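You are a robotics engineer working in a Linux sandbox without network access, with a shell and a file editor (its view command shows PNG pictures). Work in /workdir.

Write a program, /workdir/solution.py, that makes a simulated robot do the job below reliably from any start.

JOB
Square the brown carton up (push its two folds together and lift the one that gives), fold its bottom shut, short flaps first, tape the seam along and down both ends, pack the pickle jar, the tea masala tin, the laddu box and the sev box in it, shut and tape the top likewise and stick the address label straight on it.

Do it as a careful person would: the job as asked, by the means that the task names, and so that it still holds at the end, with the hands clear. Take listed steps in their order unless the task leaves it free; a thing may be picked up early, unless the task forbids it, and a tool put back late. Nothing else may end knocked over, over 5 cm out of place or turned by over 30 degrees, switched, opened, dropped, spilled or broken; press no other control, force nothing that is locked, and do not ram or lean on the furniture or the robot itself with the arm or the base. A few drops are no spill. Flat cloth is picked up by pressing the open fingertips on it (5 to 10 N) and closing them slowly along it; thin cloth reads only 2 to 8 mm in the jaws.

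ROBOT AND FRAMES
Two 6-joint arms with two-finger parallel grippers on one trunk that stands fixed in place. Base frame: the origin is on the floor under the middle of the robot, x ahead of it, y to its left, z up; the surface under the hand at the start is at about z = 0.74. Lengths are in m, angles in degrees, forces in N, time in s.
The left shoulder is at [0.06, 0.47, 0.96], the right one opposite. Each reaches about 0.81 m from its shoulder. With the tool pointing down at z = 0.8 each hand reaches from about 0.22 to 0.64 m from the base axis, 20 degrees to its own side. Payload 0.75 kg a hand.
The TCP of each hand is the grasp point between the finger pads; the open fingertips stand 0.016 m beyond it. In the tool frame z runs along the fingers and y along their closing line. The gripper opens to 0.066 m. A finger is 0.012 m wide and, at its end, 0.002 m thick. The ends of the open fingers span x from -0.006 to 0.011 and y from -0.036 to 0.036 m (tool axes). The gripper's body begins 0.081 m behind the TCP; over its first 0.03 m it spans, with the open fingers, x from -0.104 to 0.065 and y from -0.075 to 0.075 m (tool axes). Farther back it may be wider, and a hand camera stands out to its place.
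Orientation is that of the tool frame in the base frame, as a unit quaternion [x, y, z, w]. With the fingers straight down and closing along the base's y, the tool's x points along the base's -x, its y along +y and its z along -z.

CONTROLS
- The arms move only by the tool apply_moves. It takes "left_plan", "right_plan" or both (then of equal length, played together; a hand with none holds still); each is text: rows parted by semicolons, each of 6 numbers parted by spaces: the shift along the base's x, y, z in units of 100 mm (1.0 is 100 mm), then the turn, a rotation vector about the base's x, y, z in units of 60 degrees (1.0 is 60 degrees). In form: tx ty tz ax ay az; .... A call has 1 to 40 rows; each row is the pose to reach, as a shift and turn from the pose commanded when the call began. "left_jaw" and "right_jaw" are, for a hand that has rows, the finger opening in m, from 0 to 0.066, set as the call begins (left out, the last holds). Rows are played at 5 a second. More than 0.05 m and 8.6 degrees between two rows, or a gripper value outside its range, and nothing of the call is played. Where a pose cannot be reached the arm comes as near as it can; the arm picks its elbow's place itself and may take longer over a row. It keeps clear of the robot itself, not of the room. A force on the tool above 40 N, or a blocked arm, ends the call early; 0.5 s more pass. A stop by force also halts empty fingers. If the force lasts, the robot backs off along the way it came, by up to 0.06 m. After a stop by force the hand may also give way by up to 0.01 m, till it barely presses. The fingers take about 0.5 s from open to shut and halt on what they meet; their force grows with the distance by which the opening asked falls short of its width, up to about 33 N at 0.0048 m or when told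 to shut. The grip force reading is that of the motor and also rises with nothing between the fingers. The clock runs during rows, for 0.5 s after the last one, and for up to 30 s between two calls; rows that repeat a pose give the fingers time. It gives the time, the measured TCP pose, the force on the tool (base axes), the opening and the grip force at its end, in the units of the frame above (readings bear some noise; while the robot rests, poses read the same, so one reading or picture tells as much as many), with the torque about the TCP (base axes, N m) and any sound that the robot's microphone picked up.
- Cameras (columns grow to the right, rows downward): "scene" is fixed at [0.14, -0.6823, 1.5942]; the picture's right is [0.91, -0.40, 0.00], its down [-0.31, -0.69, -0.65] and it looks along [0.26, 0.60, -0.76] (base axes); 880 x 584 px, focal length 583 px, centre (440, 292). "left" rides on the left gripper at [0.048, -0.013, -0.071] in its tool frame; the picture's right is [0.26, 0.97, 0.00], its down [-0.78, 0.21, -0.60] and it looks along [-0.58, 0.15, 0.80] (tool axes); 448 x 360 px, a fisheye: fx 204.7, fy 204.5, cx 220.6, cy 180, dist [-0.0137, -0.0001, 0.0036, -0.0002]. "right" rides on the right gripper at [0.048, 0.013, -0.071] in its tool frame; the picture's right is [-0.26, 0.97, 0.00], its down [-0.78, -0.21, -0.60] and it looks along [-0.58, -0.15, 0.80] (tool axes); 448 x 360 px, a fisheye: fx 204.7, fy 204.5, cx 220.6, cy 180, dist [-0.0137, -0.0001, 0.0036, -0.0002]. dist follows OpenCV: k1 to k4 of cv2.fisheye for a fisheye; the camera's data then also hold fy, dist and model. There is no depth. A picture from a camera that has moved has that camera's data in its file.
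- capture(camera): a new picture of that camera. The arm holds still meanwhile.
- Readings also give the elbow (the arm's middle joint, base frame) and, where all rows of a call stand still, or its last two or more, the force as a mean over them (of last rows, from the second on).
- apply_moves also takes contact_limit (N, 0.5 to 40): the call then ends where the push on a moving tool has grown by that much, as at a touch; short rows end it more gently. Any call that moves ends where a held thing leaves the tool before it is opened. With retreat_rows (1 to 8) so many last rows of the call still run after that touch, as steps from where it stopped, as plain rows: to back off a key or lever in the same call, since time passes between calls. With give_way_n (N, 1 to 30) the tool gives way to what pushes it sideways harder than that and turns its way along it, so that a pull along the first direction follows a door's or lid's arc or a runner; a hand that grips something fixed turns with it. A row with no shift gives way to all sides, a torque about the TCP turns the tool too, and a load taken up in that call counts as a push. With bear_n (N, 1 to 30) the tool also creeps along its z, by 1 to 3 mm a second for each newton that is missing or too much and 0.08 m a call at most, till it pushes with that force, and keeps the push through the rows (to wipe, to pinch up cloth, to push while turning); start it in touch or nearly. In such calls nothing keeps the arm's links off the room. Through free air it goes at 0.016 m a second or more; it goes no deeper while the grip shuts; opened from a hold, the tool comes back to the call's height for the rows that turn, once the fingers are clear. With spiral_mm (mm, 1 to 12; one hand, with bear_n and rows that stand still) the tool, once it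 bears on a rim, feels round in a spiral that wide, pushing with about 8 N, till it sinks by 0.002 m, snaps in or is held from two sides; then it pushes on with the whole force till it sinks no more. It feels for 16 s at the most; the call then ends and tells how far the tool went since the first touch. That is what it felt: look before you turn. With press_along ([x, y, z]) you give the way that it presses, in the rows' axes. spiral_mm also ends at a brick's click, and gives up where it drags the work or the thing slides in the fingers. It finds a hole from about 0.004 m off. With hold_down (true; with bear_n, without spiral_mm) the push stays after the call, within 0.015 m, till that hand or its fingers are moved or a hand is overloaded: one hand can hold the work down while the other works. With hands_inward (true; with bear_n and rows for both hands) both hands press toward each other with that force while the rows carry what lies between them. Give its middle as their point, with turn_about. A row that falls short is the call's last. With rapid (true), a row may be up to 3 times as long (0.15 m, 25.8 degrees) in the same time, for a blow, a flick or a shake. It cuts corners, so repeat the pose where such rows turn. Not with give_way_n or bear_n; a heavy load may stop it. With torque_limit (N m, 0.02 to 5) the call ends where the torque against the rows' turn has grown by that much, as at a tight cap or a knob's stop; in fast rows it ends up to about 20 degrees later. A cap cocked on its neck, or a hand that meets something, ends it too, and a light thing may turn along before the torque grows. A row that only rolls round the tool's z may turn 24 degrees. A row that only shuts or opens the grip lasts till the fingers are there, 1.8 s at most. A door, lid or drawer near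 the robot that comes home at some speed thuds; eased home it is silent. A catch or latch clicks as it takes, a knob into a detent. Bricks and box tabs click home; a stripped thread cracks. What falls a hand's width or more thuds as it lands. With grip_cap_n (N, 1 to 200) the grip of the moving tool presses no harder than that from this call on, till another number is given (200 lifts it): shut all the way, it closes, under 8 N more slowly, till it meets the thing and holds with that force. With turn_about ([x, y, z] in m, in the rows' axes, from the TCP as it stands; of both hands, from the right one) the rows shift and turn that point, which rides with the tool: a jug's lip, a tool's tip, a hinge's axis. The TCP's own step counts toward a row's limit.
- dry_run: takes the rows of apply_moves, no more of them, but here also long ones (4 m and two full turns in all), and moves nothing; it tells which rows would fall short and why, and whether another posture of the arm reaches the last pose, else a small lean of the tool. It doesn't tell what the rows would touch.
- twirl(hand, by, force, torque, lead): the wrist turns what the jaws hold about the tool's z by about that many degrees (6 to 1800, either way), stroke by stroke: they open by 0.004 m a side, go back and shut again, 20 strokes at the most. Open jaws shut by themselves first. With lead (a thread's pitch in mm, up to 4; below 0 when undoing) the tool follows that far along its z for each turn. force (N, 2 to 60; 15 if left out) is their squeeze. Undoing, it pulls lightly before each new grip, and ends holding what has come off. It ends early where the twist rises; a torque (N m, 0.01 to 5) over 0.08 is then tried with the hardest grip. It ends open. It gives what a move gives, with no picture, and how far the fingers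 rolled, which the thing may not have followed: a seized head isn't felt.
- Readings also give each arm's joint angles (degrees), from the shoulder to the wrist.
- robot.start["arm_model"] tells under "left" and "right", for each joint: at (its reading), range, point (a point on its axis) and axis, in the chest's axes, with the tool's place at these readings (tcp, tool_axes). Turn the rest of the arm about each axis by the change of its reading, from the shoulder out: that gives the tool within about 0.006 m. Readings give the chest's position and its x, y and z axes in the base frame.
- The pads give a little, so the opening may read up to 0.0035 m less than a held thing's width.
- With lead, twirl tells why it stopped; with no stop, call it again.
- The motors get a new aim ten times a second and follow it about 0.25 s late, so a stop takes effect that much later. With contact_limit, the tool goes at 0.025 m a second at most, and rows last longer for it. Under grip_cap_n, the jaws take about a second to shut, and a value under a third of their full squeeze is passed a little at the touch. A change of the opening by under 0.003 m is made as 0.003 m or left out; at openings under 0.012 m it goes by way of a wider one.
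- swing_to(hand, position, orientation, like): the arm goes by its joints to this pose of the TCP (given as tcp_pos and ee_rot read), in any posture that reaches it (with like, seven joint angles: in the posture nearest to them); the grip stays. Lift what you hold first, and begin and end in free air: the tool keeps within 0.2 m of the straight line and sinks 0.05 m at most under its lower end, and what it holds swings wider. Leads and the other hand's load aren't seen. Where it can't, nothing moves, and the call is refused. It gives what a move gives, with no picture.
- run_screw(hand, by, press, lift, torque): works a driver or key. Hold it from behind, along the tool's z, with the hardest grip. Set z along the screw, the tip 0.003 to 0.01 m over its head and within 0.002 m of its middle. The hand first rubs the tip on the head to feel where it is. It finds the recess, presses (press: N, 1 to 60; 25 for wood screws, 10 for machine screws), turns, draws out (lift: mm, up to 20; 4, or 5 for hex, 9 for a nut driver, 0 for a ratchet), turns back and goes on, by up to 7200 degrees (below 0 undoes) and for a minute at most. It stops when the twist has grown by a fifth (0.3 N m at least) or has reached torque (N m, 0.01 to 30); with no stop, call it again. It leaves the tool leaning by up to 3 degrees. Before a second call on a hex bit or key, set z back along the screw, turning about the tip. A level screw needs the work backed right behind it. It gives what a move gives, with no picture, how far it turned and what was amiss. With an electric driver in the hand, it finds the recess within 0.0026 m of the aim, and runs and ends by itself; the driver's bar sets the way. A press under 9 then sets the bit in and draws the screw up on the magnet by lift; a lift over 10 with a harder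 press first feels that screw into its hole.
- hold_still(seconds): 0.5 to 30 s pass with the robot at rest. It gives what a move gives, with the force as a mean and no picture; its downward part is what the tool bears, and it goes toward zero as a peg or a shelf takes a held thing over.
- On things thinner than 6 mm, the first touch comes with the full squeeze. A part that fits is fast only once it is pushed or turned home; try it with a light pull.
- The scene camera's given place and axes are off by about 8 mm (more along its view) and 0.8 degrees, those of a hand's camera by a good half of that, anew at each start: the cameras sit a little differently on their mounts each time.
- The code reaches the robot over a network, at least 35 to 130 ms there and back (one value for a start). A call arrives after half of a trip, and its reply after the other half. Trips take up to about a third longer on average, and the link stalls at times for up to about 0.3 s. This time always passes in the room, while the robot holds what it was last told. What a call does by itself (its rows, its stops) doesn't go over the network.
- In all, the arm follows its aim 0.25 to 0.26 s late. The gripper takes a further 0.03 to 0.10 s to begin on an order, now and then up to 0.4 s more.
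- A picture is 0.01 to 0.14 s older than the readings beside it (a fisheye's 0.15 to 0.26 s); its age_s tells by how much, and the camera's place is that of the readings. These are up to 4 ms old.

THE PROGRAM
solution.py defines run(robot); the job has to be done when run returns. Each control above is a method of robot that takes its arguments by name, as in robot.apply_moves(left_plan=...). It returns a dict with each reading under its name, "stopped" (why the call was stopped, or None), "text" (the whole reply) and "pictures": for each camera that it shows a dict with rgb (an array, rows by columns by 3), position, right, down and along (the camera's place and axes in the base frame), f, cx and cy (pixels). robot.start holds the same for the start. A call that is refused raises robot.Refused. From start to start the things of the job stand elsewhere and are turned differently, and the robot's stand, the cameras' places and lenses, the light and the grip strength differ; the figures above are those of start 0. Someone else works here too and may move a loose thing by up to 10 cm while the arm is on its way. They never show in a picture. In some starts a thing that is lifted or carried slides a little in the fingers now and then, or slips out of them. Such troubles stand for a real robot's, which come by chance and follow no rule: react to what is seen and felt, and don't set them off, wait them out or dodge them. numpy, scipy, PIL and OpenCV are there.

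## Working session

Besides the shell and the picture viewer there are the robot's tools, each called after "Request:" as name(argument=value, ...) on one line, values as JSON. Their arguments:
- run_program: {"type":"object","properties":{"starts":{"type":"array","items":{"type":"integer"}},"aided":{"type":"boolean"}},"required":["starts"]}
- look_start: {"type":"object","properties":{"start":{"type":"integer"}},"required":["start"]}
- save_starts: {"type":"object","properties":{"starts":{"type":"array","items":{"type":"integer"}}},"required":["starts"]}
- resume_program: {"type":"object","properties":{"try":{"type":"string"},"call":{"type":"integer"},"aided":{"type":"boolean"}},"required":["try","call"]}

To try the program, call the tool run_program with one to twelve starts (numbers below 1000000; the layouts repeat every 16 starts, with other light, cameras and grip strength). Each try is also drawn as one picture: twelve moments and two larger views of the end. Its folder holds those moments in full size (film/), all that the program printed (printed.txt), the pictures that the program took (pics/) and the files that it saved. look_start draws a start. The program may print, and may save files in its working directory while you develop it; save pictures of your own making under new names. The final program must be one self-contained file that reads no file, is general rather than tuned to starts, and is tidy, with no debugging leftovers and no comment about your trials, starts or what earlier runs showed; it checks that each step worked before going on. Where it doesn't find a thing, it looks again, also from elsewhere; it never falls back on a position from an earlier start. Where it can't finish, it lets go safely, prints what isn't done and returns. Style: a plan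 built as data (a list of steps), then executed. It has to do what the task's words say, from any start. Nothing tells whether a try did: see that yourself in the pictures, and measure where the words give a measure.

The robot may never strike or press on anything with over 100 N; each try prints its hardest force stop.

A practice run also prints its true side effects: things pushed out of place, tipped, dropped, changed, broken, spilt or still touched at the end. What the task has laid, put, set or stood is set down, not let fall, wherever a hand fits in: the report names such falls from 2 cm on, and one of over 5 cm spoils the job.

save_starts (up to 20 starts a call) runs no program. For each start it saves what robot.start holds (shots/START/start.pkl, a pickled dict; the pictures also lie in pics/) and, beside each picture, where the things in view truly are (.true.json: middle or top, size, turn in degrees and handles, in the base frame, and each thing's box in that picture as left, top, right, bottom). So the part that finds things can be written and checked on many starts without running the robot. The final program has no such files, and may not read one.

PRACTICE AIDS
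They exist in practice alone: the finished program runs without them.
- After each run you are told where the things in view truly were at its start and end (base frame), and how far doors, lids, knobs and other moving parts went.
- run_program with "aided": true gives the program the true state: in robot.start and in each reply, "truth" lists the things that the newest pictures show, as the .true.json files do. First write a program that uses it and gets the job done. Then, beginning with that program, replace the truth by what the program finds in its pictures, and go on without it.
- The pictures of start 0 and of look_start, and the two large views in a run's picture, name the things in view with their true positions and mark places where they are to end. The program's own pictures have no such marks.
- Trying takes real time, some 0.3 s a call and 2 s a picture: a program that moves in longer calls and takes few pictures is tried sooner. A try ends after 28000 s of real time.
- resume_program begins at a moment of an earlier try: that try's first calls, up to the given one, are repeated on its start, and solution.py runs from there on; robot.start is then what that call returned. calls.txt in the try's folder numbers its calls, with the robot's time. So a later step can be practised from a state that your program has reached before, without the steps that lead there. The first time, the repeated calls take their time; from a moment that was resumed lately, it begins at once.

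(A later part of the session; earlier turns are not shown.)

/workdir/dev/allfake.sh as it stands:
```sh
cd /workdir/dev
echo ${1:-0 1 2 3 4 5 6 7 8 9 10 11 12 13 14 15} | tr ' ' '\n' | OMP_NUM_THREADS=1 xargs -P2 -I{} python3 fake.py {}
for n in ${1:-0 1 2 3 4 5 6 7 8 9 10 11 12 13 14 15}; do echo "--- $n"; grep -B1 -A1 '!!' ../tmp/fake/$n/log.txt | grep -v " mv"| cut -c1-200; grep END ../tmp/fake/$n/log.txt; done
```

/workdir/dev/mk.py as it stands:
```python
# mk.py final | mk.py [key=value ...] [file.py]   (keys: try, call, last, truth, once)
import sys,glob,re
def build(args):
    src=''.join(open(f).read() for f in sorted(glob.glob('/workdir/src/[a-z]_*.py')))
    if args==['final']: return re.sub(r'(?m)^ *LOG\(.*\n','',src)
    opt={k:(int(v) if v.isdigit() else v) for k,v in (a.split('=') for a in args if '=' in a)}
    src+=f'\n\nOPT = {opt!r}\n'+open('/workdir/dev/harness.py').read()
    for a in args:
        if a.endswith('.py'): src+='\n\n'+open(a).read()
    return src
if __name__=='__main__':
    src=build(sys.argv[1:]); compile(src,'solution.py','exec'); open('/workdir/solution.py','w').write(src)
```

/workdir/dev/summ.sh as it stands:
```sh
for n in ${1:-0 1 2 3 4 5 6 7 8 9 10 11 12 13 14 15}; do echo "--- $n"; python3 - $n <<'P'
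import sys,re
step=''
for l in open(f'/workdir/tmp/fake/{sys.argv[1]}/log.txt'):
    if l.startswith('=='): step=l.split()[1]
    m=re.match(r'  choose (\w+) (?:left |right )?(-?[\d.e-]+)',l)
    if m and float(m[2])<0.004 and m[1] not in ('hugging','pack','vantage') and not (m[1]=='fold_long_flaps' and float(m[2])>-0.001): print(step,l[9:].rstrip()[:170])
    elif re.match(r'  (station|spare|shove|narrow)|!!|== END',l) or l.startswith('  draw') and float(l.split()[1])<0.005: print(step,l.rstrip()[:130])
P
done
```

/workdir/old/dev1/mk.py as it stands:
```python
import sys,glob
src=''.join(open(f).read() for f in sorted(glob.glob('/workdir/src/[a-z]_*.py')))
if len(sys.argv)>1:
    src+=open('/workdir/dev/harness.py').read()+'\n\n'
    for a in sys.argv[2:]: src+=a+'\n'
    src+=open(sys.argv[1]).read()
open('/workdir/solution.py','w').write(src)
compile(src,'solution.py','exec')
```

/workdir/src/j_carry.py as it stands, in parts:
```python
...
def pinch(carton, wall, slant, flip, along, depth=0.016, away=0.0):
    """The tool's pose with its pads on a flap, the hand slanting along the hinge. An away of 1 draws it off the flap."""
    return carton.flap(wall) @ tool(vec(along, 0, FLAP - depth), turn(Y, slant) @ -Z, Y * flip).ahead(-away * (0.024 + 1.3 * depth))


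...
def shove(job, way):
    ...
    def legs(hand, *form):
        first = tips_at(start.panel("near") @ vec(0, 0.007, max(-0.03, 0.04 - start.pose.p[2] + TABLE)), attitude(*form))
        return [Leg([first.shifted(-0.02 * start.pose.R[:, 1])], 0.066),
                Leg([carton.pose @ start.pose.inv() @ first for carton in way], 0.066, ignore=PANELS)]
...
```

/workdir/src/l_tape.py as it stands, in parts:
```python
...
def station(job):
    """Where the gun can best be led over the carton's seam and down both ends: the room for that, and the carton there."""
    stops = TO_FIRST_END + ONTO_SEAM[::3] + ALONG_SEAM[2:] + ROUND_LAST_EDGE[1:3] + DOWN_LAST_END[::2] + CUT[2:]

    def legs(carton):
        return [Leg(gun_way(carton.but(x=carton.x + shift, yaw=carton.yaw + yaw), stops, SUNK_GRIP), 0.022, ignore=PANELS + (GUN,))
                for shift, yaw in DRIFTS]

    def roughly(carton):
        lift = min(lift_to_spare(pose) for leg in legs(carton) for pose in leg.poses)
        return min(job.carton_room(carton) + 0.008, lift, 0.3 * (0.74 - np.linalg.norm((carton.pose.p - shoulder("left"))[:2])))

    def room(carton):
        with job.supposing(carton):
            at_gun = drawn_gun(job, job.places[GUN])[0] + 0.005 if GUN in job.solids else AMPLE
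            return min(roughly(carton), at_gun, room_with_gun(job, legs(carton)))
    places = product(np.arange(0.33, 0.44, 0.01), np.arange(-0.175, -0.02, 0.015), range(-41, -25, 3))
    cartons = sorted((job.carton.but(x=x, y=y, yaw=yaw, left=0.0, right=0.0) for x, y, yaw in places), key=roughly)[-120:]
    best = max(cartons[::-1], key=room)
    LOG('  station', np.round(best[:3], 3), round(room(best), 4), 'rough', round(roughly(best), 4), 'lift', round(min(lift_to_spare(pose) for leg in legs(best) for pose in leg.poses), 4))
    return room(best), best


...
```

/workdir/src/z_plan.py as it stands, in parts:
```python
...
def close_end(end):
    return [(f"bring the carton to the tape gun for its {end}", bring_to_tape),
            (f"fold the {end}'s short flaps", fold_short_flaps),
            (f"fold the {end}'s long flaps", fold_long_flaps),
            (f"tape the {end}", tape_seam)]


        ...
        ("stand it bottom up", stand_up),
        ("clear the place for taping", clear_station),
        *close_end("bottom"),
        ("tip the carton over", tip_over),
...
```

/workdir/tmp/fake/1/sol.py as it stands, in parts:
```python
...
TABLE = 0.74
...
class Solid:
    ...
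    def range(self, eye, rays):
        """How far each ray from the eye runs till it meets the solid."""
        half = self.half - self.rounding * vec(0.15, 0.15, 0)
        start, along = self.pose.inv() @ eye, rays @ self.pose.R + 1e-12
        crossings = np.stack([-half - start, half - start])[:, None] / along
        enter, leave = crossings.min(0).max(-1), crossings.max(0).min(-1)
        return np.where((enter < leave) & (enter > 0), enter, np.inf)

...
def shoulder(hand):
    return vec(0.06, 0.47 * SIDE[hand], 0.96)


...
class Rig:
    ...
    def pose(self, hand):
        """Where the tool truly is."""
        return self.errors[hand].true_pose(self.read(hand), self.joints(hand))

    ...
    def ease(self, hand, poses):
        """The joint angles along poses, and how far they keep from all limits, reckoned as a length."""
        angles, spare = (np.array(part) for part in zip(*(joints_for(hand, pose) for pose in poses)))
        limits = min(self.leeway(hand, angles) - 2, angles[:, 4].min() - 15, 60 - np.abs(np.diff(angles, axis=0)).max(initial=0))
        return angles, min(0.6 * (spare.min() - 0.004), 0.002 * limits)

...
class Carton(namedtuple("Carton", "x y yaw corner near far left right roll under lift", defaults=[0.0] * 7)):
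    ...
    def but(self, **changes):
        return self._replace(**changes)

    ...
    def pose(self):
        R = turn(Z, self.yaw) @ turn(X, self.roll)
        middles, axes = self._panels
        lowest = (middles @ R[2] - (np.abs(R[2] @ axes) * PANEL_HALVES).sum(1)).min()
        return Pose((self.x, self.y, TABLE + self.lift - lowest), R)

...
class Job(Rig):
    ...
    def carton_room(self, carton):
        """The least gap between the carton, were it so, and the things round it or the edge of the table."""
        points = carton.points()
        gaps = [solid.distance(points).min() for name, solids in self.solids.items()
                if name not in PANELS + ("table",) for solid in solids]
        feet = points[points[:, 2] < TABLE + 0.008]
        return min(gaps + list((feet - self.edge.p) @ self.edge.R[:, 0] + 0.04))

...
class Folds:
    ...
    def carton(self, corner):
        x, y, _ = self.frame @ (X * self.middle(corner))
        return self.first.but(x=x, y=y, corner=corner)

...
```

```bash
cd /workdir; grep -l "choose shove " runs/*/log.txt; grep -h -A8 "choose shove " runs/07*/log.txt | cut -c1-200 | head -40; cd dev; cat > /tmp/e.py <<'E'
import sys; sys.path.insert(0,'/workdir/dev'); from ed import sub
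sub('l_tape.py','''0.3 * (0.74 - np.linalg.norm((carton.pose.p - shoulder("left"))[:2])))''','''reach + 0.006, 0.013)''')
sub('l_tape.py','''        return min(job.carton_room(carton) + 0.008, lift,''','''        reach = job.ease("left", [pinch(carton.but(lift=0.015), "left", 30, 1, -0.015)])[1]
        return min(job.carton_room(carton) + 0.008, lift,''')
sub('l_tape.py','''    places = product(np.arange(0.33, 0.44, 0.01), np.arange(-0.175, -0.02, 0.015), range(-41, -25, 3))
    cartons = sorted((job.carton.but(x=x, y=y, yaw=yaw, left=0.0, right=0.0) for x, y, yaw in places), key=roughly)[-120:]
    best = max(cartons[::-1], key=room)
''','''    places = product(np.arange(0.36, 0.44, 0.01), np.arange(-0.16, -0.04, 0.01), range(-41, -28, 3))
    cartons = sorted((job.carton.but(x=x, y=y, yaw=yaw, left=0.0, right=0.0) for x, y, yaw in places), key=roughly)[-100:]
    best = max(cartons, key=lambda carton: room(carton) + 0.02 * (carton.y - carton.x))
''')
sub('z_plan.py','''        ("clear the place for taping", clear_station),
''','')
sub('z_plan.py','''    return [(f"bring the carton''','''    return [(f"clear the place for taping the {end}", clear_station),
            (f"bring the carton''')
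sub('j_carry.py','max(-0.03, 0.04 - start.pose.p[2] + TABLE)','min(0.02, TABLE + 0.083 - start.pose.p[2])')
E
python3 /tmp/e.py;  time bash allfake.sh "4 6 14 12" >/dev/null; bash summ.sh "4 6 14 12"
```

```text
runs/069_start1/log.txt
runs/078_start7/log.txt
  choose shove right 0.0133 ((-114.91088207872748), 25, 0, 180) 
   mv 234 ('r', [0, -2, 6, 0, 1, 1], [1, 0, 2])
   mv 235 ('r', [0, 1, -1, 0, 0, 0], [-3, -4, 0])
   mv 236 ('r', [1, 0, 0, 0, 0, 0], [2, 2, -1])
  choose vantage left 0.0198 (0, 0, 150, 0) 
  choose vantage right 0.0197 (0, 0, -150, 0) 
   mv 237 ('l', [3, -3, 1, 0, 0, 1], [-2, 3, -1]) ('r', [2, 1, 1, 0, 0, 0], [1, 1, -1])
  track [239] (409 -31 -24.4 th90.0 n90 f90 l90 r90 R0) q0.58 0.2s true (404 -31 -25.2 th90.5 n90 f90 l90 r90 R0)
  choose hugging 0.0136 [((0.0136), (55, 40, -1), ''), ((0.0174), (55, 35, 1), '')]
--- 4
3 carrying -0.0158 [((-0.0158), (30, 1, 0.03, 0.016), '<-10 L0@1 ball38 trunk>'), ((-0.0072), (-30, -1, -0.015, 0.016), '<-2 L0@0 ball38 trunk>')]
3 carrying -0.0046 [((-0.0046), (50, 1, 0.015, 0.007), '<2 L0@1 ball3 far flap>'), ((0.0067), (-50, -1, 0.015, 0.016), '')]
4   station [  0.36  -0.09 -32.  ] -0.0025 rough -0.0025 lift -0.0025
4   station [  0.36  -0.13 -35.  ] 0.0129 rough 0.0129 lift 0.0129
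4   spare [ 0.56  -0.46   0.769] 30 0.0144 from [ 0.441 -0.239  0.769] top [[ 0.22 -0.62]] [[0.9 0. ]]
5   station [  0.36  -0.13 -35.  ] 0.0129 rough 0.0129 lift 0.0129
9   shove (389 -89 -35.0 th90.0 n90 f90 l90 r90 R0) 0.0085
20   station [  0.36  -0.13 -35.  ] 0.0129 rough 0.0129 lift 0.0129
21   station [  0.36  -0.13 -35.  ] 0.0129 rough 0.0129 lift 0.0129
25   shove (397 -59 -20.0 th90.0 n90 f90 l90 r90 R0) 0.0076
END == END [429] sim 829 real 81
--- 6
4   station [  0.39  -0.13 -38.  ] -0.0002 rough 0.0029 lift 0.0029
4   station [  0.39  -0.15 -38.  ] 0.006 rough 0.006 lift 0.006
4   spare [ 0.5   -0.31   0.769] 0 0.0095 from [ 0.529 -0.272  0.769] top [[ 0.3  -0.62]] [[0.9 0. ]]
5   station [  0.39  -0.15 -38.  ] 0.006 rough 0.006 lift 0.006
5 carrying -0.0002 [((-0.0002), (30, 1, -0.015, 0.016), '<4 L1 joints [41. 38. 32. 20. 85. 44.]..[ 59.  52.  56.  30. 107. 111.]>'), ((0.019), (-10, -1, 0, 0.016), '')]
9   shove (439 -87 -38.0 th90.0 n90 f90 l90 r90 R0) 0.0076
20   station [  0.4   -0.16 -41.  ] 0.0079 rough 0.0079 lift 0.0087
20   station [  0.4   -0.16 -41.  ] 0.0079 rough 0.0079 lift 0.0087
21   station [  0.4   -0.16 -41.  ] 0.0079 rough 0.0079 lift 0.0087
21 carrying 0.0035 [((0.0035), (30, 1, 0, 0.016), '<6 L0 joints [ 41.  48.  36.  17. 104.  44.]..[ 42.  53.  53.  18. 116.  46.]>'), ((0.0189), (-10, -1, 0, 0.016), '')]
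25   shove (455 -65 -19.0 th90.0 n90 f90 l90 r90 R0) 0.0067
26 lay_label left 0.003 ((71.0), 40, 20, 270) <4 L0 joints [45. 61. 32. 34. 52.  3.]..[45. 63. 36. 36. 56.  7.]>
END == END [415] sim 783 real 76
--- 14
3 carrying 0.0005 [((0.0154), (30, 1, 0, 0.016), ''), ((0.0005), (-30, -1, -0.015, 0.016), '<5 L1 joints [ 41.  21.  34. -65.  66.  47.]..[ 79.  51.  90.  22. 117. 129.]>')
4   station [  0.39  -0.09 -35.  ] -0.0119 rough -0.0119 lift -0.0119
4   station [  0.4   -0.15 -41.  ] 0.0027 rough 0.0027 lift 0.0052
4   spare [ 0.66  -0.38   0.769] 30 0.0152 from [ 0.552 -0.214  0.769] top [[ 0.32 -0.62]] [[0.9 0. ]]
5   station [  0.4   -0.15 -41.  ] 0.0027 rough 0.0027 lift 0.0052
5 carrying -0.0019 [((-0.0019), (30, 1, 0, 0.016), '<0 L0 joints [ 39.  42.  28.  20. 110.  43.]..[ 40.  50.  51.  22. 124.  48.]>'), ((0.019), (-10, -1, 0, 0.016), '')]
9   shove (433 -112 -41.0 th90.0 n90 f90 l90 r90 R0) 0.0085
20   station [  0.4   -0.15 -41.  ] 0.004 rough 0.004 lift 0.0052
20   station [  0.4   -0.15 -41.  ] 0.004 rough 0.004 lift 0.0052
21   station [  0.4   -0.15 -41.  ] 0.004 rough 0.004 lift 0.0052
25   shove (463 -26 -13.0 th90.0 n90 f90 l90 r90 R0) 0.0058
END == END [430] sim 812 real 79
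--- 12
4   station [  0.36  -0.07 -32.  ] -0.0116 rough -0.0116 lift -0.0116
4   station [  0.36  -0.13 -35.  ] 0.0129 rough 0.0129 lift 0.0129
4   spare [ 0.54  -0.41   0.769] 30 0.0144 from [ 0.478 -0.177  0.769] top [[ 0.24 -0.62]] [[0.9 0. ]]
5   station [  0.36  -0.13 -35.  ] 0.0129 rough 0.0129 lift 0.0129
9   shove (389 -89 -35.0 th90.0 n90 f90 l90 r90 R0) 0.0085
20   station [  0.36  -0.13 -35.  ] 0.0129 rough 0.0129 lift 0.0129
21   station [  0.36  -0.13 -35.  ] 0.0129 rough 0.0129 lift 0.0129
25   shove (410 -1 -7.0 th90.0 n90 f90 l90 r90 R0) 0.0058
END == END [425] sim 808 real 77
real	2m38.640s
user	5m11.871s
sys	0m0.318s
```

```bash
cd /workdir; python3 dev/mk.py
```

```text
(no output)
```

Request:
run_program(starts=[2,12,14,4,6,0,3,10,11,9], aided=true)

```text
start 2: the program ran to its end; ended at 1073 s after 477 calls; force stops 0; side effects: none; picture: runs/081_start2/film.png
truly, at the start (base frame, m): brown carton middle [0.393, 0.153, 0.742], turned -62.0 degrees; pickle jar middle [0.377, 0.381, 0.78], turned 110.0 degrees; brown carton inside top [0.356, 0.133, 0.813], turned -62.0 degrees; tea masala tin middle [0.356, 0.474, 0.779], turned 96.0 degrees; laddu box middle [0.477, 0.402, 0.764], turned 105.0 degrees; sev box middle [0.457, 0.496, 0.766], turned 105.0 degrees; address label middle [0.44, -0.348, 0.815], turned -90.0 degrees; brown carton front bottom flap middle [0.319, 0.113, 0.742], turned to 0.0 degrees (shut 90.0, open 0.0); brown carton back bottom flap middle [0.385, -0.01, 0.751], turned to 0.0 degrees (shut 90.0, open 0.0); brown carton left bottom flap middle [0.306, 0.146, 0.748], turned to 0.0 degrees (shut 90.0, open 0.0); brown carton right bottom flap middle [0.405, -0.039, 0.744], turned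 to -0.0 degrees (shut 90.0, open 0.0); brown carton back wall middle [0.459, 0.029, 0.751], turned to 178.0 degrees (shut 90.0, open 0.0); brown carton left wall middle [0.377, 0.184, 0.748], turned to 2.0 degrees (shut 90.0, open 0.0); brown carton right wall middle [0.476, -0.002, 0.744], turned to 2.0 degrees (shut 90.0, open 0.0); yellow tray middle [0.42, 0.439, 0.746], turned 102.0 degrees; brown carton front top flap middle [0.467, 0.192, 0.742], turned to 0.0 degrees (shut 90.0, open 0.0)
truly, at the end (base frame, m): brown carton middle [0.435, 0.057, 0.79], turned -8.0 degrees; address label middle [0.419, -0.035, 0.84], turned -99.0 degrees; label feeder middle [0.464, -0.347, 0.777], turned -89.0 degrees; yellow tray middle [0.42, 0.439, 0.746], turned 102.0 degrees; folded yellow t-shirt middle [0.484, -0.659, 0.77], turned -89.0 degrees; red tape gun middle [0.447, -0.183, 0.769], turned 4.0 degrees; folded yellow t-shirt middle [0.487, -0.655, 0.75], turned -91.0 degrees; brown carton back wall middle [0.417, -0.085, 0.79], turned to 90.4 degrees (shut 90.0, open 0.0); brown carton back top flap middle [0.422, -0.05, 0.838], turned to 90.1 degrees (shut 90.0, open 0.0)
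truly, parts that move: brown carton front bottom flap turns from 90 (shut) to 0 (open) degrees: 0 at the start, -1.5 to 90.3 on the way, 90 at the end; brown carton back bottom flap turns from 90 (shut) to 0 (open) degrees: 0 at the start, -1.5 to 90.3 on the way, 90 at the end; brown carton left bottom flap turns from 90 (shut) to 0 (open) degrees: 0 at the start, -1.1 to 131.5 on the way, 89.7 at the end; brown carton right bottom flap turns from 90 (shut) to 0 (open) degrees: -0 at the start, -2.2 to 126.1 on the way, 89.7 at the end; brown carton back wall turns from 90 (shut) to 0 (open) degrees: 178 at the start, 45.4 to 178 on the way, 90.4 at the end; brown carton left wall turns from 90 (shut) to 0 (open) degrees: 2 at the start, 2 to 134.6 on the way, 89.6 at the end; brown carton right wall turns from 90 (shut) to 0 (open) degrees: 2 at the start, 2 to 134.6 on the way, 89.6 at the end; brown carton front top flap turns from 90 (shut) to 0 (open) degrees: 0 at the start, -79.1 to 90.3 on the way, 90.2 at the end

start 12: the program ran to its end; ended at 854 s after 394 calls; force stops 0; side effects: none; picture: runs/081_start12/film.png
truly, at the start (base frame, m): brown carton middle [0.432, 0.126, 0.742], turned -83.0 degrees; pickle jar middle [0.468, 0.466, 0.78], turned -11.0 degrees; brown carton inside top [0.39, 0.121, 0.813], turned -83.0 degrees; tea masala tin middle [0.559, 0.435, 0.779], turned -25.0 degrees; laddu box middle [0.434, 0.369, 0.764], turned -16.0 degrees; sev box middle [0.525, 0.337, 0.766], turned -16.0 degrees; address label middle [0.38, -0.349, 0.815], turned -88.0 degrees; brown carton back bottom flap middle [0.364, -0.023, 0.751], turned to 0.0 degrees (shut 90.0, open 0.0); brown carton back wall middle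 [0.448, -0.013, 0.751], turned to 178.0 degrees (shut 90.0, open 0.0); brown carton front bottom flap middle [0.348, 0.116, 0.742], turned to 0.0 degrees (shut 90.0, open 0.0); brown carton left bottom flap middle [0.348, 0.152, 0.748], turned to 0.0 degrees (shut 90.0, open 0.0); brown carton left wall middle [0.428, 0.161, 0.748], turned to 2.0 degrees (shut 90.0, open 0.0); brown carton back top flap middle [0.531, -0.004, 0.751], turned to 0.0 degrees (shut 90.0, open 0.0); brown carton front top flap middle [0.515, 0.135, 0.742], turned to 0.0 degrees (shut 90.0, open 0.0); red tape gun middle [0.447, -0.187, 0.769], turned 0.0 degrees; brown carton left top flap middle [0.507, 0.17, 0.748], turned to 0.0 degrees (shut 90.0, open 0.0)
truly, at the end (base frame, m): brown carton middle [0.454, -0.178, 0.79], turned -88.0 degrees; pickle jar middle [0.468, 0.466, 0.78], turned -11.0 degrees; brown carton inside top [0.383, -0.18, 0.748], turned -88.0 degrees; tea masala tin middle [0.559, 0.435, 0.779], turned -25.0 degrees; laddu box middle [0.434, 0.369, 0.764], turned -16.0 degrees; sev box middle [0.525, 0.337, 0.766], turned -16.0 degrees; address label middle [0.38, -0.349, 0.815], turned -88.0 degrees; brown carton right top flap middle [0.386, -0.289, 0.87], turned to -3.4 degrees (shut 90.0, open 0.0); label feeder middle [0.406, -0.348, 0.777], turned -88.0 degrees; brown carton right wall middle [0.386, -0.287, 0.79], turned to 89.7 degrees (shut 90.0, open 0.0); brown carton back top flap middle [0.311, -0.183, 0.874], turned to 0.8 degrees (shut 90.0, open 0.0); brown carton front top flap middle [0.454, -0.178, 0.874], turned to 0.7 degrees (shut 90.0, open 0.0); yellow tray middle [0.495, 0.399, 0.746], turned -19.0 degrees; brown carton right bottom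 flap middle [0.385, -0.251, 0.746], turned to 89.9 degrees (shut 90.0, open 0.0); brown carton back wall middle [0.311, -0.183, 0.79], turned to 90.3 degrees (shut 90.0, open 0.0); folded yellow t-shirt middle [0.483, -0.659, 0.77], turned -89.0 degrees
truly, parts that move: brown carton back bottom flap turns from 90 (shut) to 0 (open) degrees: 0 at the start, -1.4 to 90.4 on the way, 90.1 at the end; brown carton back wall turns from 90 (shut) to 0 (open) degrees: 178 at the start, 45 to 178 on the way, 90.3 at the end; brown carton front bottom flap turns from 90 (shut) to 0 (open) degrees: 0 at the start, -3.3 to 90.3 on the way, 90.2 at the end; brown carton left bottom flap turns from 90 (shut) to 0 (open) degrees: 0 at the start, -1.4 to 131.4 on the way, 89.9 at the end; brown carton left wall turns from 90 (shut) to 0 (open) degrees: 2 at the start, 2 to 135 on the way, 89.7 at the end; brown carton back top flap turns from 90 (shut) to 0 (open) degrees: 0 at the start, -1.3 to 1.5 on the way, 0.8 at the end; brown carton front top flap turns from 90 (shut) to 0 (open) degrees: 0 at the start, -1 to 4.6 on the way, 0.7 at the end; brown carton left top flap turns from 90 (shut) to 0 (open) degrees: 0 at the start, -25.8 to 2.5 on the way, -25.8 at the end
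Stopped, as the hands have no room. Not done: spread the long flaps; pack the pickle jar; pack the tea masala tin; pack the laddu box; pack the sev box; see that all is packed; raise the long flaps; raise the short flaps; clear the place for taping the top; bring the carton to the tape gun for its top; fold the top's short flaps; fold the top's long flaps; tape the top; put the tape gun back; stick the label on; press the label down; take the hands away

start 14: the program ran to its end; ended at 415 s after 207 calls; force stops 0; side effects: none; picture: runs/081_start14/film.png
truly, at the start (base frame, m): brown carton middle [0.452, 0.076, 0.742], turned -104.0 degrees; pickle jar middle [0.48, 0.287, 0.78], turned 162.0 degrees; brown carton inside top [0.411, 0.086, 0.813], turned -104.0 degrees; tea masala tin middle [0.394, 0.33, 0.779], turned 148.0 degrees; laddu box middle [0.526, 0.379, 0.764], turned 157.0 degrees; sev box middle [0.44, 0.422, 0.766], turned 157.0 degrees; address label middle [0.374, -0.402, 0.815], turned -93.0 degrees; brown carton back bottom flap middle [0.337, -0.039, 0.751], turned to 0.0 degrees (shut 90.0, open 0.0); brown carton back wall middle [0.418, -0.06, 0.751], turned to 178.0 degrees (shut 90.0, open 0.0); brown carton front bottom flap middle [0.37, 0.096, 0.742], turned to 0.0 degrees (shut 90.0, open 0.0); brown carton left bottom flap middle [0.383, 0.129, 0.748], turned to 0.0 degrees (shut 90.0, open 0.0); brown carton back top flap middle [0.5, -0.08, 0.751], turned to 0.0 degrees (shut 90.0, open 0.0); brown carton left wall middle [0.46, 0.11, 0.748], turned to 2.0 degrees (shut 90.0, open 0.0); brown carton front top flap middle [0.533, 0.056, 0.742], turned to 0.0 degrees (shut 90.0, open 0.0);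 brown carton left top flap middle [0.538, 0.091, 0.748], turned to 0.0 degrees (shut 90.0, open 0.0); yellow tray middle [0.462, 0.357, 0.746], turned 154.0 degrees
truly, at the end (base frame, m): brown carton middle [0.358, -0.209, 0.859], turned -35.0 degrees; pickle jar middle [0.48, 0.287, 0.78], turned 162.0 degrees; brown carton inside top [0.4, -0.15, 0.901], turned -35.0 degrees; tea masala tin middle [0.394, 0.33, 0.779], turned 148.0 degrees; laddu box middle [0.526, 0.379, 0.764], turned 157.0 degrees; sev box middle [0.44, 0.422, 0.766], turned 157.0 degrees; address label middle [0.374, -0.402, 0.815], turned -93.0 degrees; label feeder middle [0.4, -0.404, 0.777], turned -93.0 degrees; brown carton front bottom flap middle [0.375, -0.186, 0.929], turned to 52.4 degrees (shut 90.0, open 0.0); brown carton right bottom flap middle [0.458, -0.191, 0.905], turned to 86.9 degrees (shut 90.0, open 0.0); brown carton right wall middle [0.487, -0.212, 0.859], turned to 89.9 degrees (shut 90.0, open 0.0); yellow tray middle [0.462, 0.357, 0.746], turned 154.0 degrees; brown carton front top flap middle [0.359, -0.208, 0.775], turned to 2.0 degrees (shut 90.0, open 0.0); brown carton left bottom flap middle [0.342, -0.109, 0.905], turned to 87.0 degrees (shut 90.0, open 0.0); brown carton back bottom flap middle [0.425, -0.114, 0.93], turned to 50.7 degrees (shut 90.0, open 0.0); brown carton right top flap middle [0.487, -0.212, 0.779], turned to 0.0 degrees (shut 90.0, open 0.0)
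truly, parts that move: brown carton back bottom flap turns from 90 (shut) to 0 (open) degrees: 0 at the start, -0.7 to 88.4 on the way, 50.7 at the end; brown carton back wall turns from 90 (shut) to 0 (open) degrees: 178 at the start, 45 to 178 on the way, 90.1 at the end; brown carton front bottom flap turns from 90 (shut) to 0 (open) degrees: 0 at the start, -0.1 to 90.3 on the way, 52.4 at the end; brown carton left bottom flap turns from 90 (shut) to 0 (open) degrees: 0 at the start, -1.2 to 122.6 on the way, 87 at the end; brown carton back top flap turns from 90 (shut) to 0 (open) degrees: 0 at the start, -0.7 to 0.1 on the way, 0.1 at the end; brown carton left wall turns from 90 (shut) to 0 (open) degrees: 2 at the start, 2 to 135 on the way, 89.9 at the end; brown carton front top flap turns from 90 (shut) to 0 (open) degrees: 0 at the start, -0.6 to 10 on the way, 2 at the end; brown carton left top flap turns from 90 (shut) to 0 (open) degrees: 0 at the start, 0 to 7.9 on the way, 1.2 at the end
Stopped, as the hands have no room. Not done: fold the bottom's long flaps; tape the bottom; tip the carton over; stand it on its bottom; spread the short flaps; spread the long flaps; pack the pickle jar; pack the tea masala tin; pack the laddu box; pack the sev box; see that all is packed; raise the long flaps; raise the short flaps; clear the place for taping the top; bring the carton to the tape gun for its top; fold the top's short flaps; fold the top's long flaps; tape the top; put the tape gun back; stick the label on; press the label down; take the hands away

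start 4: the program ran to its end; ended at 1144 s after 528 calls; force stops 0; side effects: none; picture: runs/081_start4/film.png
truly, at the start (base frame, m): brown carton middle [0.367, 0.077, 0.742], turned -79.0 degrees; pickle jar middle [0.462, 0.375, 0.78], turned -164.0 degrees; brown carton inside top [0.326, 0.069, 0.813], turned -79.0 degrees; tea masala tin middle [0.367, 0.362, 0.779], turned -178.0 degrees; laddu box middle [0.449, 0.477, 0.764], turned -169.0 degrees; sev box middle [0.354, 0.464, 0.766], turned -169.0 degrees; address label middle [0.387, -0.401, 0.815], turned -85.0 degrees; brown carton front bottom flap middle [0.285, 0.061, 0.742], turned to 0.0 degrees (shut 90.0, open 0.0); brown carton back bottom flap middle [0.31, -0.076, 0.751], turned to 0.0 degrees (shut 90.0, open 0.0); brown carton left bottom flap middle [0.282, 0.096, 0.748], turned to 0.0 degrees (shut 90.0, open 0.0); brown carton back wall middle [0.393, -0.061, 0.751], turned to 178.0 degrees (shut 90.0, open 0.0); brown carton left wall middle [0.361, 0.111, 0.748], turned to 2.0 degrees (shut 90.0, open 0.0); yellow tray middle [0.408, 0.423, 0.746], turned -172.0 degrees; brown carton front top flap middle [0.45, 0.092, 0.742], turned to 0.0 degrees (shut 90.0, open 0.0); brown carton back top flap middle [0.475, -0.046, 0.751], turned to 0.0 degrees (shut 90.0, open 0.0); brown carton left top flap middle [0.439, 0.126, 0.748], turned to 0.0 degrees (shut 90.0, open 0.0)
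truly, at the end (base frame, m): brown carton middle [0.441, -0.004, 0.79], turned -20.0 degrees; address label middle [0.412, -0.09, 0.84], turned -108.0 degrees; label feeder middle [0.413, -0.398, 0.777], turned -84.0 degrees; yellow tray middle [0.408, 0.423, 0.746], turned -172.0 degrees; red tape gun middle [0.412, -0.246, 0.769], turned -2.0 degrees; brown carton back wall middle [0.393, -0.139, 0.79], turned to 90.2 degrees (shut 90.0, open 0.0); brown carton back top flap middle [0.405, -0.106, 0.838], turned to 90.2 degrees (shut 90.0, open 0.0); folded yellow t-shirt middle [0.433, -0.709, 0.77], turned -89.0 degrees; folded yellow t-shirt middle [0.437, -0.705, 0.75], turned -91.0 degrees; brown carton right top flap middle [0.484, -0.096, 0.834], turned to 89.9 degrees (shut 90.0, open 0.0); brown carton left top flap middle [0.35, -0.047, 0.834], turned to 89.9 degrees (shut 90.0, open 0.0); brown carton front top flap middle [0.429, -0.038, 0.838], turned to 90.2 degrees (shut 90.0, open 0.0)
truly, parts that move: brown carton front bottom flap turns from 90 (shut) to 0 (open) degrees: 0 at the start, -2.2 to 90.3 on the way, 90 at the end; brown carton back bottom flap turns from 90 (shut) to 0 (open) degrees: 0 at the start, 0 to 90.3 on the way, 90 at the end; brown carton left bottom flap turns from 90 (shut) to 0 (open) degrees: 0 at the start, -0.4 to 132.5 on the way, 89.7 at the end; brown carton back wall turns from 90 (shut) to 0 (open) degrees: 178 at the start, 45 to 178 on the way, 90.2 at the end; brown carton left wall turns from 90 (shut) to 0 (open) degrees: 2 at the start, 2 to 135 on the way, 89.8 at the end; brown carton front top flap turns from 90 (shut) to 0 (open) degrees: 0 at the start, -79.6 to 90.3 on the way, 90.2 at the end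; brown carton back top flap turns from 90 (shut) to 0 (open) degrees: 0 at the start, -81.2 to 90.3 on the way, 90.2 at the end; brown carton left top flap turns from 90 (shut) to 0 (open) degrees: 0 at the start, -89.7 to 96.3 on the way, 89.9 at the end

start 6: the program ran to its end; ended at 605 s after 266 calls; force stops 0; side effects: parcel is still touched; picture: runs/081_start6/film.png
truly, at the start (base frame, m): pickle jar middle [0.489, 0.381, 0.78], turned 59.0 degrees; brown carton inside top [0.417, 0.058, 0.813], turned -99.0 degrees; tea masala tin middle [0.549, 0.456, 0.779], turned 45.0 degrees; laddu box middle [0.57, 0.317, 0.764], turned 54.0 degrees; sev box middle [0.629, 0.392, 0.766], turned 54.0 degrees; address label middle [0.452, -0.46, 0.815], turned -85.0 degrees; brown carton back bottom flap middle [0.355, -0.074, 0.751], turned to 0.0 degrees (shut 90.0, open 0.0); brown carton back wall middle [0.438, -0.086, 0.751], turned to 178.0 degrees (shut 90.0, open 0.0); brown carton right wall middle [0.433, -0.121, 0.744], turned to 2.0 degrees (shut 90.0, open 0.0); brown carton front bottom flap middle [0.376, 0.065, 0.742], turned to 0.0 degrees (shut 90.0, open 0.0); brown carton left bottom flap middle [0.385, 0.099, 0.748], turned to 0.0 degrees (shut 90.0, open 0.0); brown carton left wall middle [0.464, 0.087, 0.748], turned to 2.0 degrees (shut 90.0, open 0.0); brown carton back top flap middle [0.521, -0.099, 0.751], turned to 0.0 degrees (shut 90.0, open 0.0); brown carton right top flap middle [0.512, -0.133, 0.744], turned to -0.0 degrees (shut 90.0, open 0.0); brown carton front top flap middle [0.542, 0.039, 0.742], turned to 0.0 degrees (shut 90.0, open 0.0); brown carton left top flap middle [0.543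, 0.075, 0.748], turned to 0.0 degrees (shut 90.0, open 0.0)
truly, at the end (base frame, m): brown carton middle [0.186, -0.004, 0.812], turned -90.0 degrees; pickle jar middle [0.489, 0.381, 0.78], turned 59.0 degrees; brown carton inside top [0.232, -0.004, 0.882], turned -90.0 degrees; tea masala tin middle [0.549, 0.456, 0.779], turned 45.0 degrees; laddu box middle [0.57, 0.317, 0.764], turned 54.0 degrees; sev box middle [0.629, 0.392, 0.766], turned 54.0 degrees; address label middle [0.452, -0.46, 0.815], turned -85.0 degrees; label feeder middle [0.478, -0.458, 0.777], turned -85.0 degrees; red tape gun middle [0.481, -0.312, 0.769], turned 3.0 degrees; brown carton right wall middle [0.251, -0.111, 0.844], turned to 89.5 degrees (shut 90.0, open 0.0); yellow tray middle [0.562, 0.384, 0.746], turned 51.0 degrees; brown carton right bottom flap middle [0.23, -0.075, 0.886], turned to 87.0 degrees (shut 90.0, open 0.0); brown carton right top flap middle [0.286, -0.111, 0.773], turned to -0.1 degrees (shut 90.0, open 0.0); brown carton left bottom flap middle [0.23, 0.067, 0.886], turned to 86.4 degrees (shut 90.0, open 0.0); brown carton left top flap middle [0.287, 0.102, 0.773], turned to 0.9 degrees (shut 90.0, open 0.0); brown carton back bottom flap middle [0.258, -0.005, 0.928], turned to 49.8 degrees (shut 90.0, open 0.0)
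truly, parts that move: brown carton back bottom flap turns from 90 (shut) to 0 (open) degrees: 0 at the start, -0.3 to 90 on the way, 49.8 at the end; brown carton back wall turns from 90 (shut) to 0 (open) degrees: 178 at the start, 45 to 178 on the way, 90.5 at the end; brown carton right wall turns from 90 (shut) to 0 (open) degrees: 2 at the start, 2 to 135 on the way, 89.5 at the end; brown carton front bottom flap turns from 90 (shut) to 0 (open) degrees: 0 at the start, -2.7 to 90.3 on the way, 42.3 at the end; brown carton left bottom flap turns from 90 (shut) to 0 (open) degrees: 0 at the start, -1.6 to 106 on the way, 86.4 at the end; brown carton left wall turns from 90 (shut) to 0 (open) degrees: 2 at the start, 2 to 135 on the way, 89.5 at the end; brown carton back top flap turns from 90 (shut) to 0 (open) degrees: 0 at the start, -5 to 1.4 on the way, 1.2 at the end; brown carton right top flap turns from 90 (shut) to 0 (open) degrees: -0 at the start, -1 to -0 on the way, -0.1 at the end
Stopped, as the carton can't be made out. Not done: tape the bottom; tip the carton over; stand it on its bottom; spread the short flaps; spread the long flaps; pack the pickle jar; pack the tea masala tin; pack the laddu box; pack the sev box; see that all is packed; raise the long flaps; raise the short flaps; clear the place for taping the top; bring the carton to the tape gun for its top; fold the top's short flaps; fold the top's long flaps; tape the top; put the tape gun back; stick the label on; press the label down; take the hands away

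start 0: the program ran to its end; ended at 1024 s after 449 calls; force stops 0; side effects: none; picture: runs/081_start0/film.png
truly, at the start (base frame, m): pickle jar middle [0.554, 0.392, 0.78], turned -71.0 degrees; brown carton inside top [0.425, -0.029, 0.813], turned -79.0 degrees; tea masala tin middle [0.573, 0.298, 0.779], turned -85.0 degrees; laddu box middle [0.453, 0.372, 0.764], turned -76.0 degrees; sev box middle [0.472, 0.278, 0.766], turned -76.0 degrees; address label middle [0.427, -0.499, 0.815], turned -95.0 degrees; brown carton left bottom flap middle [0.381, -0.002, 0.748], turned to 0.0 degrees (shut 90.0, open 0.0); brown carton front bottom flap middle [0.384, -0.037, 0.742], turned to 0.0 degrees (shut 90.0, open 0.0); brown carton back bottom flap middle [0.411, -0.174, 0.751], turned to 0.0 degrees (shut 90.0, open 0.0); brown carton left wall middle [0.46, 0.013, 0.748], turned to 2.0 degrees (shut 90.0, open 0.0); brown carton right bottom flap middle [0.421, -0.208, 0.744], turned to -0.0 degrees (shut 90.0, open 0.0); brown carton back wall middle [0.493, -0.158, 0.751], turned to 178.0 degrees (shut 90.0, open 0.0); yellow tray middle [0.51, 0.334, 0.746], turned -79.0 degrees; brown carton left top flap middle [0.538, 0.029, 0.748], turned to 0.0 degrees (shut 90.0, open 0.0); brown carton front top flap middle [0.549, -0.005, 0.742], turned to 0.0 degrees (shut 90.0, open 0.0); brown carton back top flap middle [0.575, -0.142, 0.751], turned to 0.0 degrees (shut 90.0, open 0.0)
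truly, at the end (base frame, m): brown carton middle [0.444, -0.106, 0.79], turned -41.0 degrees; address label middle [0.395, -0.18, 0.84], turned 48.0 degrees; label feeder middle [0.453, -0.501, 0.777], turned -95.0 degrees; brown carton back top flap middle [0.373, -0.187, 0.838], turned to 90.2 degrees (shut 90.0, open 0.0); brown carton back wall middle [0.35, -0.214, 0.79], turned to 90.2 degrees (shut 90.0, open 0.0); red tape gun middle [0.493, -0.331, 0.769], turned 1.0 degrees; yellow tray middle [0.51, 0.334, 0.746], turned -79.0 degrees; brown carton front top flap middle [0.42, -0.133, 0.838], turned to 90.2 degrees (shut 90.0, open 0.0); brown carton left top flap middle [0.343, -0.113, 0.834], turned to 89.9 degrees (shut 90.0, open 0.0); brown carton left wall middle [0.316, -0.09, 0.79], turned to 89.8 degrees (shut 90.0, open 0.0)
truly, parts that move: brown carton left bottom flap turns from 90 (shut) to 0 (open) degrees: 0 at the start, -3.4 to 124.9 on the way, 89.7 at the end; brown carton front bottom flap turns from 90 (shut) to 0 (open) degrees: 0 at the start, -1.6 to 90.3 on the way, 90 at the end; brown carton back bottom flap turns from 90 (shut) to 0 (open) degrees: 0 at the start, -0.4 to 90.3 on the way, 90 at the end; brown carton left wall turns from 90 (shut) to 0 (open) degrees: 2 at the start, 2 to 135 on the way, 89.8 at the end; brown carton right bottom flap turns from 90 (shut) to 0 (open) degrees: -0 at the start, -1.9 to 123.3 on the way, 89.7 at the end; brown carton back wall turns from 90 (shut) to 0 (open) degrees: 178 at the start, 45 to 178 on the way, 90.2 at the end; brown carton left top flap turns from 90 (shut) to 0 (open) degrees: 0 at the start, -86.1 to 101 on the way, 89.9 at the end; brown carton front top flap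 turns from 90 (shut) to 0 (open) degrees: 0 at the start, -87.8 to 90.3 on the way, 90.2 at the end

start 3: the program ran to its end; ended at 607 s after 303 calls; force stops 0; side effects: none; picture: runs/081_start3/film.png
truly, at the start (base frame, m): brown carton middle [0.425, -0.01, 0.742], turned -90.0 degrees; pickle jar middle [0.368, 0.274, 0.78], turned 53.0 degrees; brown carton inside top [0.382, -0.01, 0.813], turned -90.0 degrees; tea masala tin middle [0.436, 0.341, 0.779], turned 39.0 degrees; laddu box middle [0.44, 0.2, 0.764], turned 48.0 degrees; sev box middle [0.509, 0.268, 0.766], turned 48.0 degrees; address label middle [0.393, -0.495, 0.815], turned -90.0 degrees; brown carton back bottom flap middle [0.341, -0.15, 0.751], turned to 0.0 degrees (shut 90.0, open 0.0); brown carton back wall middle [0.425, -0.15, 0.751], turned to 178.0 degrees (shut 90.0, open 0.0); brown carton front bottom flap middle [0.341, -0.01, 0.742], turned to 0.0 degrees (shut 90.0, open 0.0); yellow tray middle [0.441, 0.268, 0.746], turned 45.0 degrees; brown carton left bottom flap middle [0.345, 0.025, 0.748], turned to 0.0 degrees (shut 90.0, open 0.0); brown carton left wall middle [0.424, 0.025, 0.748], turned to 2.0 degrees (shut 90.0, open 0.0); brown carton back top flap middle [0.508, -0.15, 0.751], turned to 0.0 degrees (shut 90.0, open 0.0); brown carton front top flap middle [0.508, -0.01, 0.742], turned to 0.0 degrees (shut 90.0, open 0.0); brown carton left top flap middle [0.504, 0.025, 0.748], turned to 0.0 degrees (shut 90.0, open 0.0)
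truly, at the end (base frame, m): brown carton middle [0.41, -0.032, 0.79], turned -90.0 degrees; pickle jar middle [0.374, 0.031, 0.783], turned 138.0 degrees; brown carton inside top [0.339, -0.033, 0.748], turned -90.0 degrees; tea masala tin middle [0.308, 0.028, 0.782], turned 119.0 degrees; laddu box middle [0.44, 0.2, 0.764], turned 48.0 degrees; sev box middle [0.509, 0.268, 0.766], turned 48.0 degrees; address label middle [0.393, -0.495, 0.815], turned -90.0 degrees; label feeder middle [0.419, -0.495, 0.777], turned -90.0 degrees; brown carton right top flap middle [0.339, -0.164, 0.859], turned to -46.3 degrees (shut 90.0, open 0.0); red tape gun middle [0.463, -0.352, 0.769], turned -13.0 degrees; yellow tray middle [0.441, 0.268, 0.746], turned 45.0 degrees; brown carton left top flap middle [0.339, 0.102, 0.859], turned to -46.5 degrees (shut 90.0, open 0.0); brown carton right wall middle [0.339, -0.138, 0.79], turned to 91.2 degrees (shut 90.0, open 0.0); brown carton right bottom flap middle [0.34, -0.102, 0.746], turned to 89.9 degrees (shut 90.0, open 0.0); brown carton left wall middle [0.338, 0.076, 0.79], turned to 91.2 degrees (shut 90.0, open 0.0); brown carton back top flap middle [0.242, -0.03, 0.864], turned to -43.1 degrees (shut 90.0, open 0.0)
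truly, parts that move: brown carton back bottom flap turns from 90 (shut) to 0 (open) degrees: 0 at the start, -1.3 to 90.3 on the way, 90.1 at the end; brown carton back wall turns from 90 (shut) to 0 (open) degrees: 178 at the start, 45 to 178 on the way, 88.8 at the end; brown carton front bottom flap turns from 90 (shut) to 0 (open) degrees: 0 at the start, -2.7 to 90.3 on the way, 90.2 at the end; brown carton left bottom flap turns from 90 (shut) to 0 (open) degrees: 0 at the start, -1.6 to 131.6 on the way, 89.8 at the end; brown carton left wall turns from 90 (shut) to 0 (open) degrees: 2 at the start, 2 to 135 on the way, 91.2 at the end; brown carton back top flap turns from 90 (shut) to 0 (open) degrees: 0 at the start, -81 to 2.1 on the way, -43.1 at the end; brown carton front top flap turns from 90 (shut) to 0 (open) degrees: 0 at the start, -80.5 to 2.4 on the way, -42.7 at the end; brown carton left top flap turns from 90 (shut) to 0 (open) degrees: 0 at the start, -86.4 to 0.9 on the way, -46.5 at the end
Stopped, as the left hand has no room. Not done: pack the laddu box; pack the sev box; see that all is packed; raise the long flaps; raise the short flaps; clear the place for taping the top; bring the carton to the tape gun for its top; fold the top's short flaps; fold the top's long flaps; tape the top; put the tape gun back; stick the label on; press the label down; take the hands away

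start 10: the program ran to its end; ended at 1227 s after 559 calls; force stops 0; side effects: none; picture: runs/081_start10/film.png
truly, at the start (base frame, m): brown carton middle [0.39, -0.073, 0.742], turned -72.0 degrees; pickle jar middle [0.533, 0.308, 0.78], turned -97.0 degrees; brown carton inside top [0.35, -0.086, 0.813], turned -72.0 degrees; tea masala tin middle [0.508, 0.215, 0.779], turned -111.0 degrees; laddu box middle [0.433, 0.335, 0.764], turned -102.0 degrees; sev box middle [0.408, 0.242, 0.766], turned -102.0 degrees; address label middle [0.412, -0.55, 0.815], turned -108.0 degrees; yellow tray middle [0.467, 0.276, 0.746], turned -105.0 degrees; brown carton front bottom flap middle [0.311, -0.099, 0.742], turned to 0.0 degrees (shut 90.0, open 0.0); brown carton back bottom flap middle [0.354, -0.232, 0.751], turned to 0.0 degrees (shut 90.0, open 0.0); brown carton left bottom flap middle [0.304, -0.065, 0.748], turned to 0.0 degrees (shut 90.0, open 0.0); brown carton back wall middle [0.434, -0.206, 0.751], turned to 178.0 degrees (shut 90.0, open 0.0); brown carton left wall middle [0.38, -0.04, 0.748], turned to 2.0 degrees (shut 90.0, open 0.0); brown carton right bottom flap middle [0.369, -0.264, 0.744], turned to -0.0 degrees (shut 90.0, open 0.0); brown carton left top flap middle [0.455, -0.015, 0.748], turned to 0.0 degrees (shut 90.0, open 0.0); brown carton front top flap middle [0.47, -0.047, 0.742], turned to 0.0 degrees (shut 90.0, open 0.0)
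truly, at the end (base frame, m): brown carton middle [0.401, -0.073, 0.79], turned -36.0 degrees; address label middle [0.349, -0.151, 0.84], turned 52.0 degrees; red tape gun middle [0.422, -0.399, 0.769], turned -9.0 degrees; label feeder middle [0.436, -0.558, 0.777], turned -108.0 degrees; brown carton back top flap middle [0.337, -0.161, 0.838], turned to 90.1 degrees (shut 90.0, open 0.0); brown carton right top flap middle [0.416, -0.174, 0.834], turned to 89.9 degrees (shut 90.0, open 0.0); brown carton back wall middle [0.316, -0.19, 0.79], turned to 90.4 degrees (shut 90.0, open 0.0); yellow tray middle [0.467, 0.276, 0.746], turned -105.0 degrees; brown carton right wall middle [0.445, -0.195, 0.79], turned to 89.6 degrees (shut 90.0, open 0.0); brown carton front top flap middle [0.38, -0.102, 0.838], turned to 90.2 degrees (shut 90.0, open 0.0); brown carton left top flap middle [0.301, -0.09, 0.834], turned to 89.9 degrees (shut 90.0, open 0.0); brown carton left wall middle [0.272, -0.069, 0.79], turned to 89.6 degrees (shut 90.0, open 0.0)
truly, parts that move: brown carton front bottom flap turns from 90 (shut) to 0 (open) degrees: 0 at the start, -2.1 to 90.3 on the way, 90 at the end; brown carton back bottom flap turns from 90 (shut) to 0 (open) degrees: 0 at the start, -0.3 to 90.3 on the way, 90 at the end; brown carton left bottom flap turns from 90 (shut) to 0 (open) degrees: 0 at the start, -2.8 to 119.5 on the way, 89.7 at the end; brown carton back wall turns from 90 (shut) to 0 (open) degrees: 178 at the start, 46.4 to 178 on the way, 90.4 at the end; brown carton left wall turns from 90 (shut) to 0 (open) degrees: 2 at the start, 2 to 133.6 on the way, 89.6 at the end; brown carton right bottom flap turns from 90 (shut) to 0 (open) degrees: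 -0 at the start, -0.6 to 126.5 on the way, 89.7 at the end; brown carton left top flap turns from 90 (shut) to 0 (open) degrees: 0 at the start, -84.7 to 101.4 on the way, 89.9 at the end; brown carton front top flap turns from 90 (shut) to 0 (open) degrees: 0 at the start, -78.4 to 90.3 on the way, 90.2 at the end

start 11: the program ran to its end; ended at 487 s after 229 calls; force stops 0; side effects: tape gun is still touched; picture: runs/081_start11/film.png
truly, at the start (base frame, m): brown carton middle [0.462, -0.07, 0.742], turned -82.0 degrees; pickle jar middle [0.337, 0.314, 0.78], turned 38.0 degrees; brown carton inside top [0.42, -0.076, 0.813], turned -82.0 degrees; tea masala tin middle [0.421, 0.362, 0.779], turned 24.0 degrees; laddu box middle [0.388, 0.225, 0.764], turned 33.0 degrees; sev box middle [0.472, 0.272, 0.766], turned 33.0 degrees; address label middle [0.421, -0.551, 0.815], turned -90.0 degrees; yellow tray middle [0.406, 0.29, 0.746], turned 30.0 degrees; brown carton left bottom flap middle [0.378, -0.046, 0.748], turned to 0.0 degrees (shut 90.0, open 0.0); brown carton front bottom flap middle [0.379, -0.082, 0.742], turned to 0.0 degrees (shut 90.0, open 0.0); brown carton left wall middle [0.457, -0.035, 0.748], turned to 2.0 degrees (shut 90.0, open 0.0); brown carton back bottom flap middle [0.399, -0.22, 0.751], turned to 0.0 degrees (shut 90.0, open 0.0); brown carton right bottom flap middle [0.408, -0.254, 0.744], turned to -0.0 degrees (shut 90.0, open 0.0); brown carton left top flap middle [0.536, -0.024, 0.748], turned to 0.0 degrees (shut 90.0, open 0.0); brown carton back wall middle [0.482, -0.208, 0.751], turned to 178.0 degrees (shut 90.0, open 0.0); brown carton front top flap middle [0.545, -0.058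, 0.742], turned to 0.0 degrees (shut 90.0, open 0.0)
truly, at the end (base frame, m): brown carton middle [0.268, -0.132, 0.859], turned -35.0 degrees; pickle jar middle [0.337, 0.314, 0.78], turned 38.0 degrees; brown carton inside top [0.309, -0.074, 0.901], turned -35.0 degrees; tea masala tin middle [0.421, 0.362, 0.779], turned 24.0 degrees; laddu box middle [0.388, 0.225, 0.764], turned 33.0 degrees; sev box middle [0.472, 0.272, 0.766], turned 33.0 degrees; address label middle [0.421, -0.551, 0.815], turned -90.0 degrees; red tape gun middle [0.065, 0.046, 1.007], turned -36.0 degrees; brown carton left wall middle [0.222, -0.012, 0.859], turned to 89.9 degrees (shut 90.0, open 0.0); brown carton left bottom flap middle [0.251, -0.033, 0.903], turned to 89.9 degrees (shut 90.0, open 0.0); brown carton left top flap middle [0.222, -0.012, 0.779], turned to -0.0 degrees (shut 90.0, open 0.0); brown carton front bottom flap middle [0.288, -0.103, 0.907], turned to 90.3 degrees (shut 90.0, open 0.0); brown carton back bottom flap middle [0.33, -0.044, 0.907], turned to 90.3 degrees (shut 90.0, open 0.0); brown carton back wall middle [0.35, -0.015, 0.859], turned to 90.1 degrees (shut 90.0, open 0.0); brown carton front top flap middle [0.268, -0.132, 0.775], turned to 1.0 degrees (shut 90.0, open 0.0); brown carton right bottom flap middle [0.367, -0.114, 0.903], turned to 89.9 degrees (shut 90.0, open 0.0)
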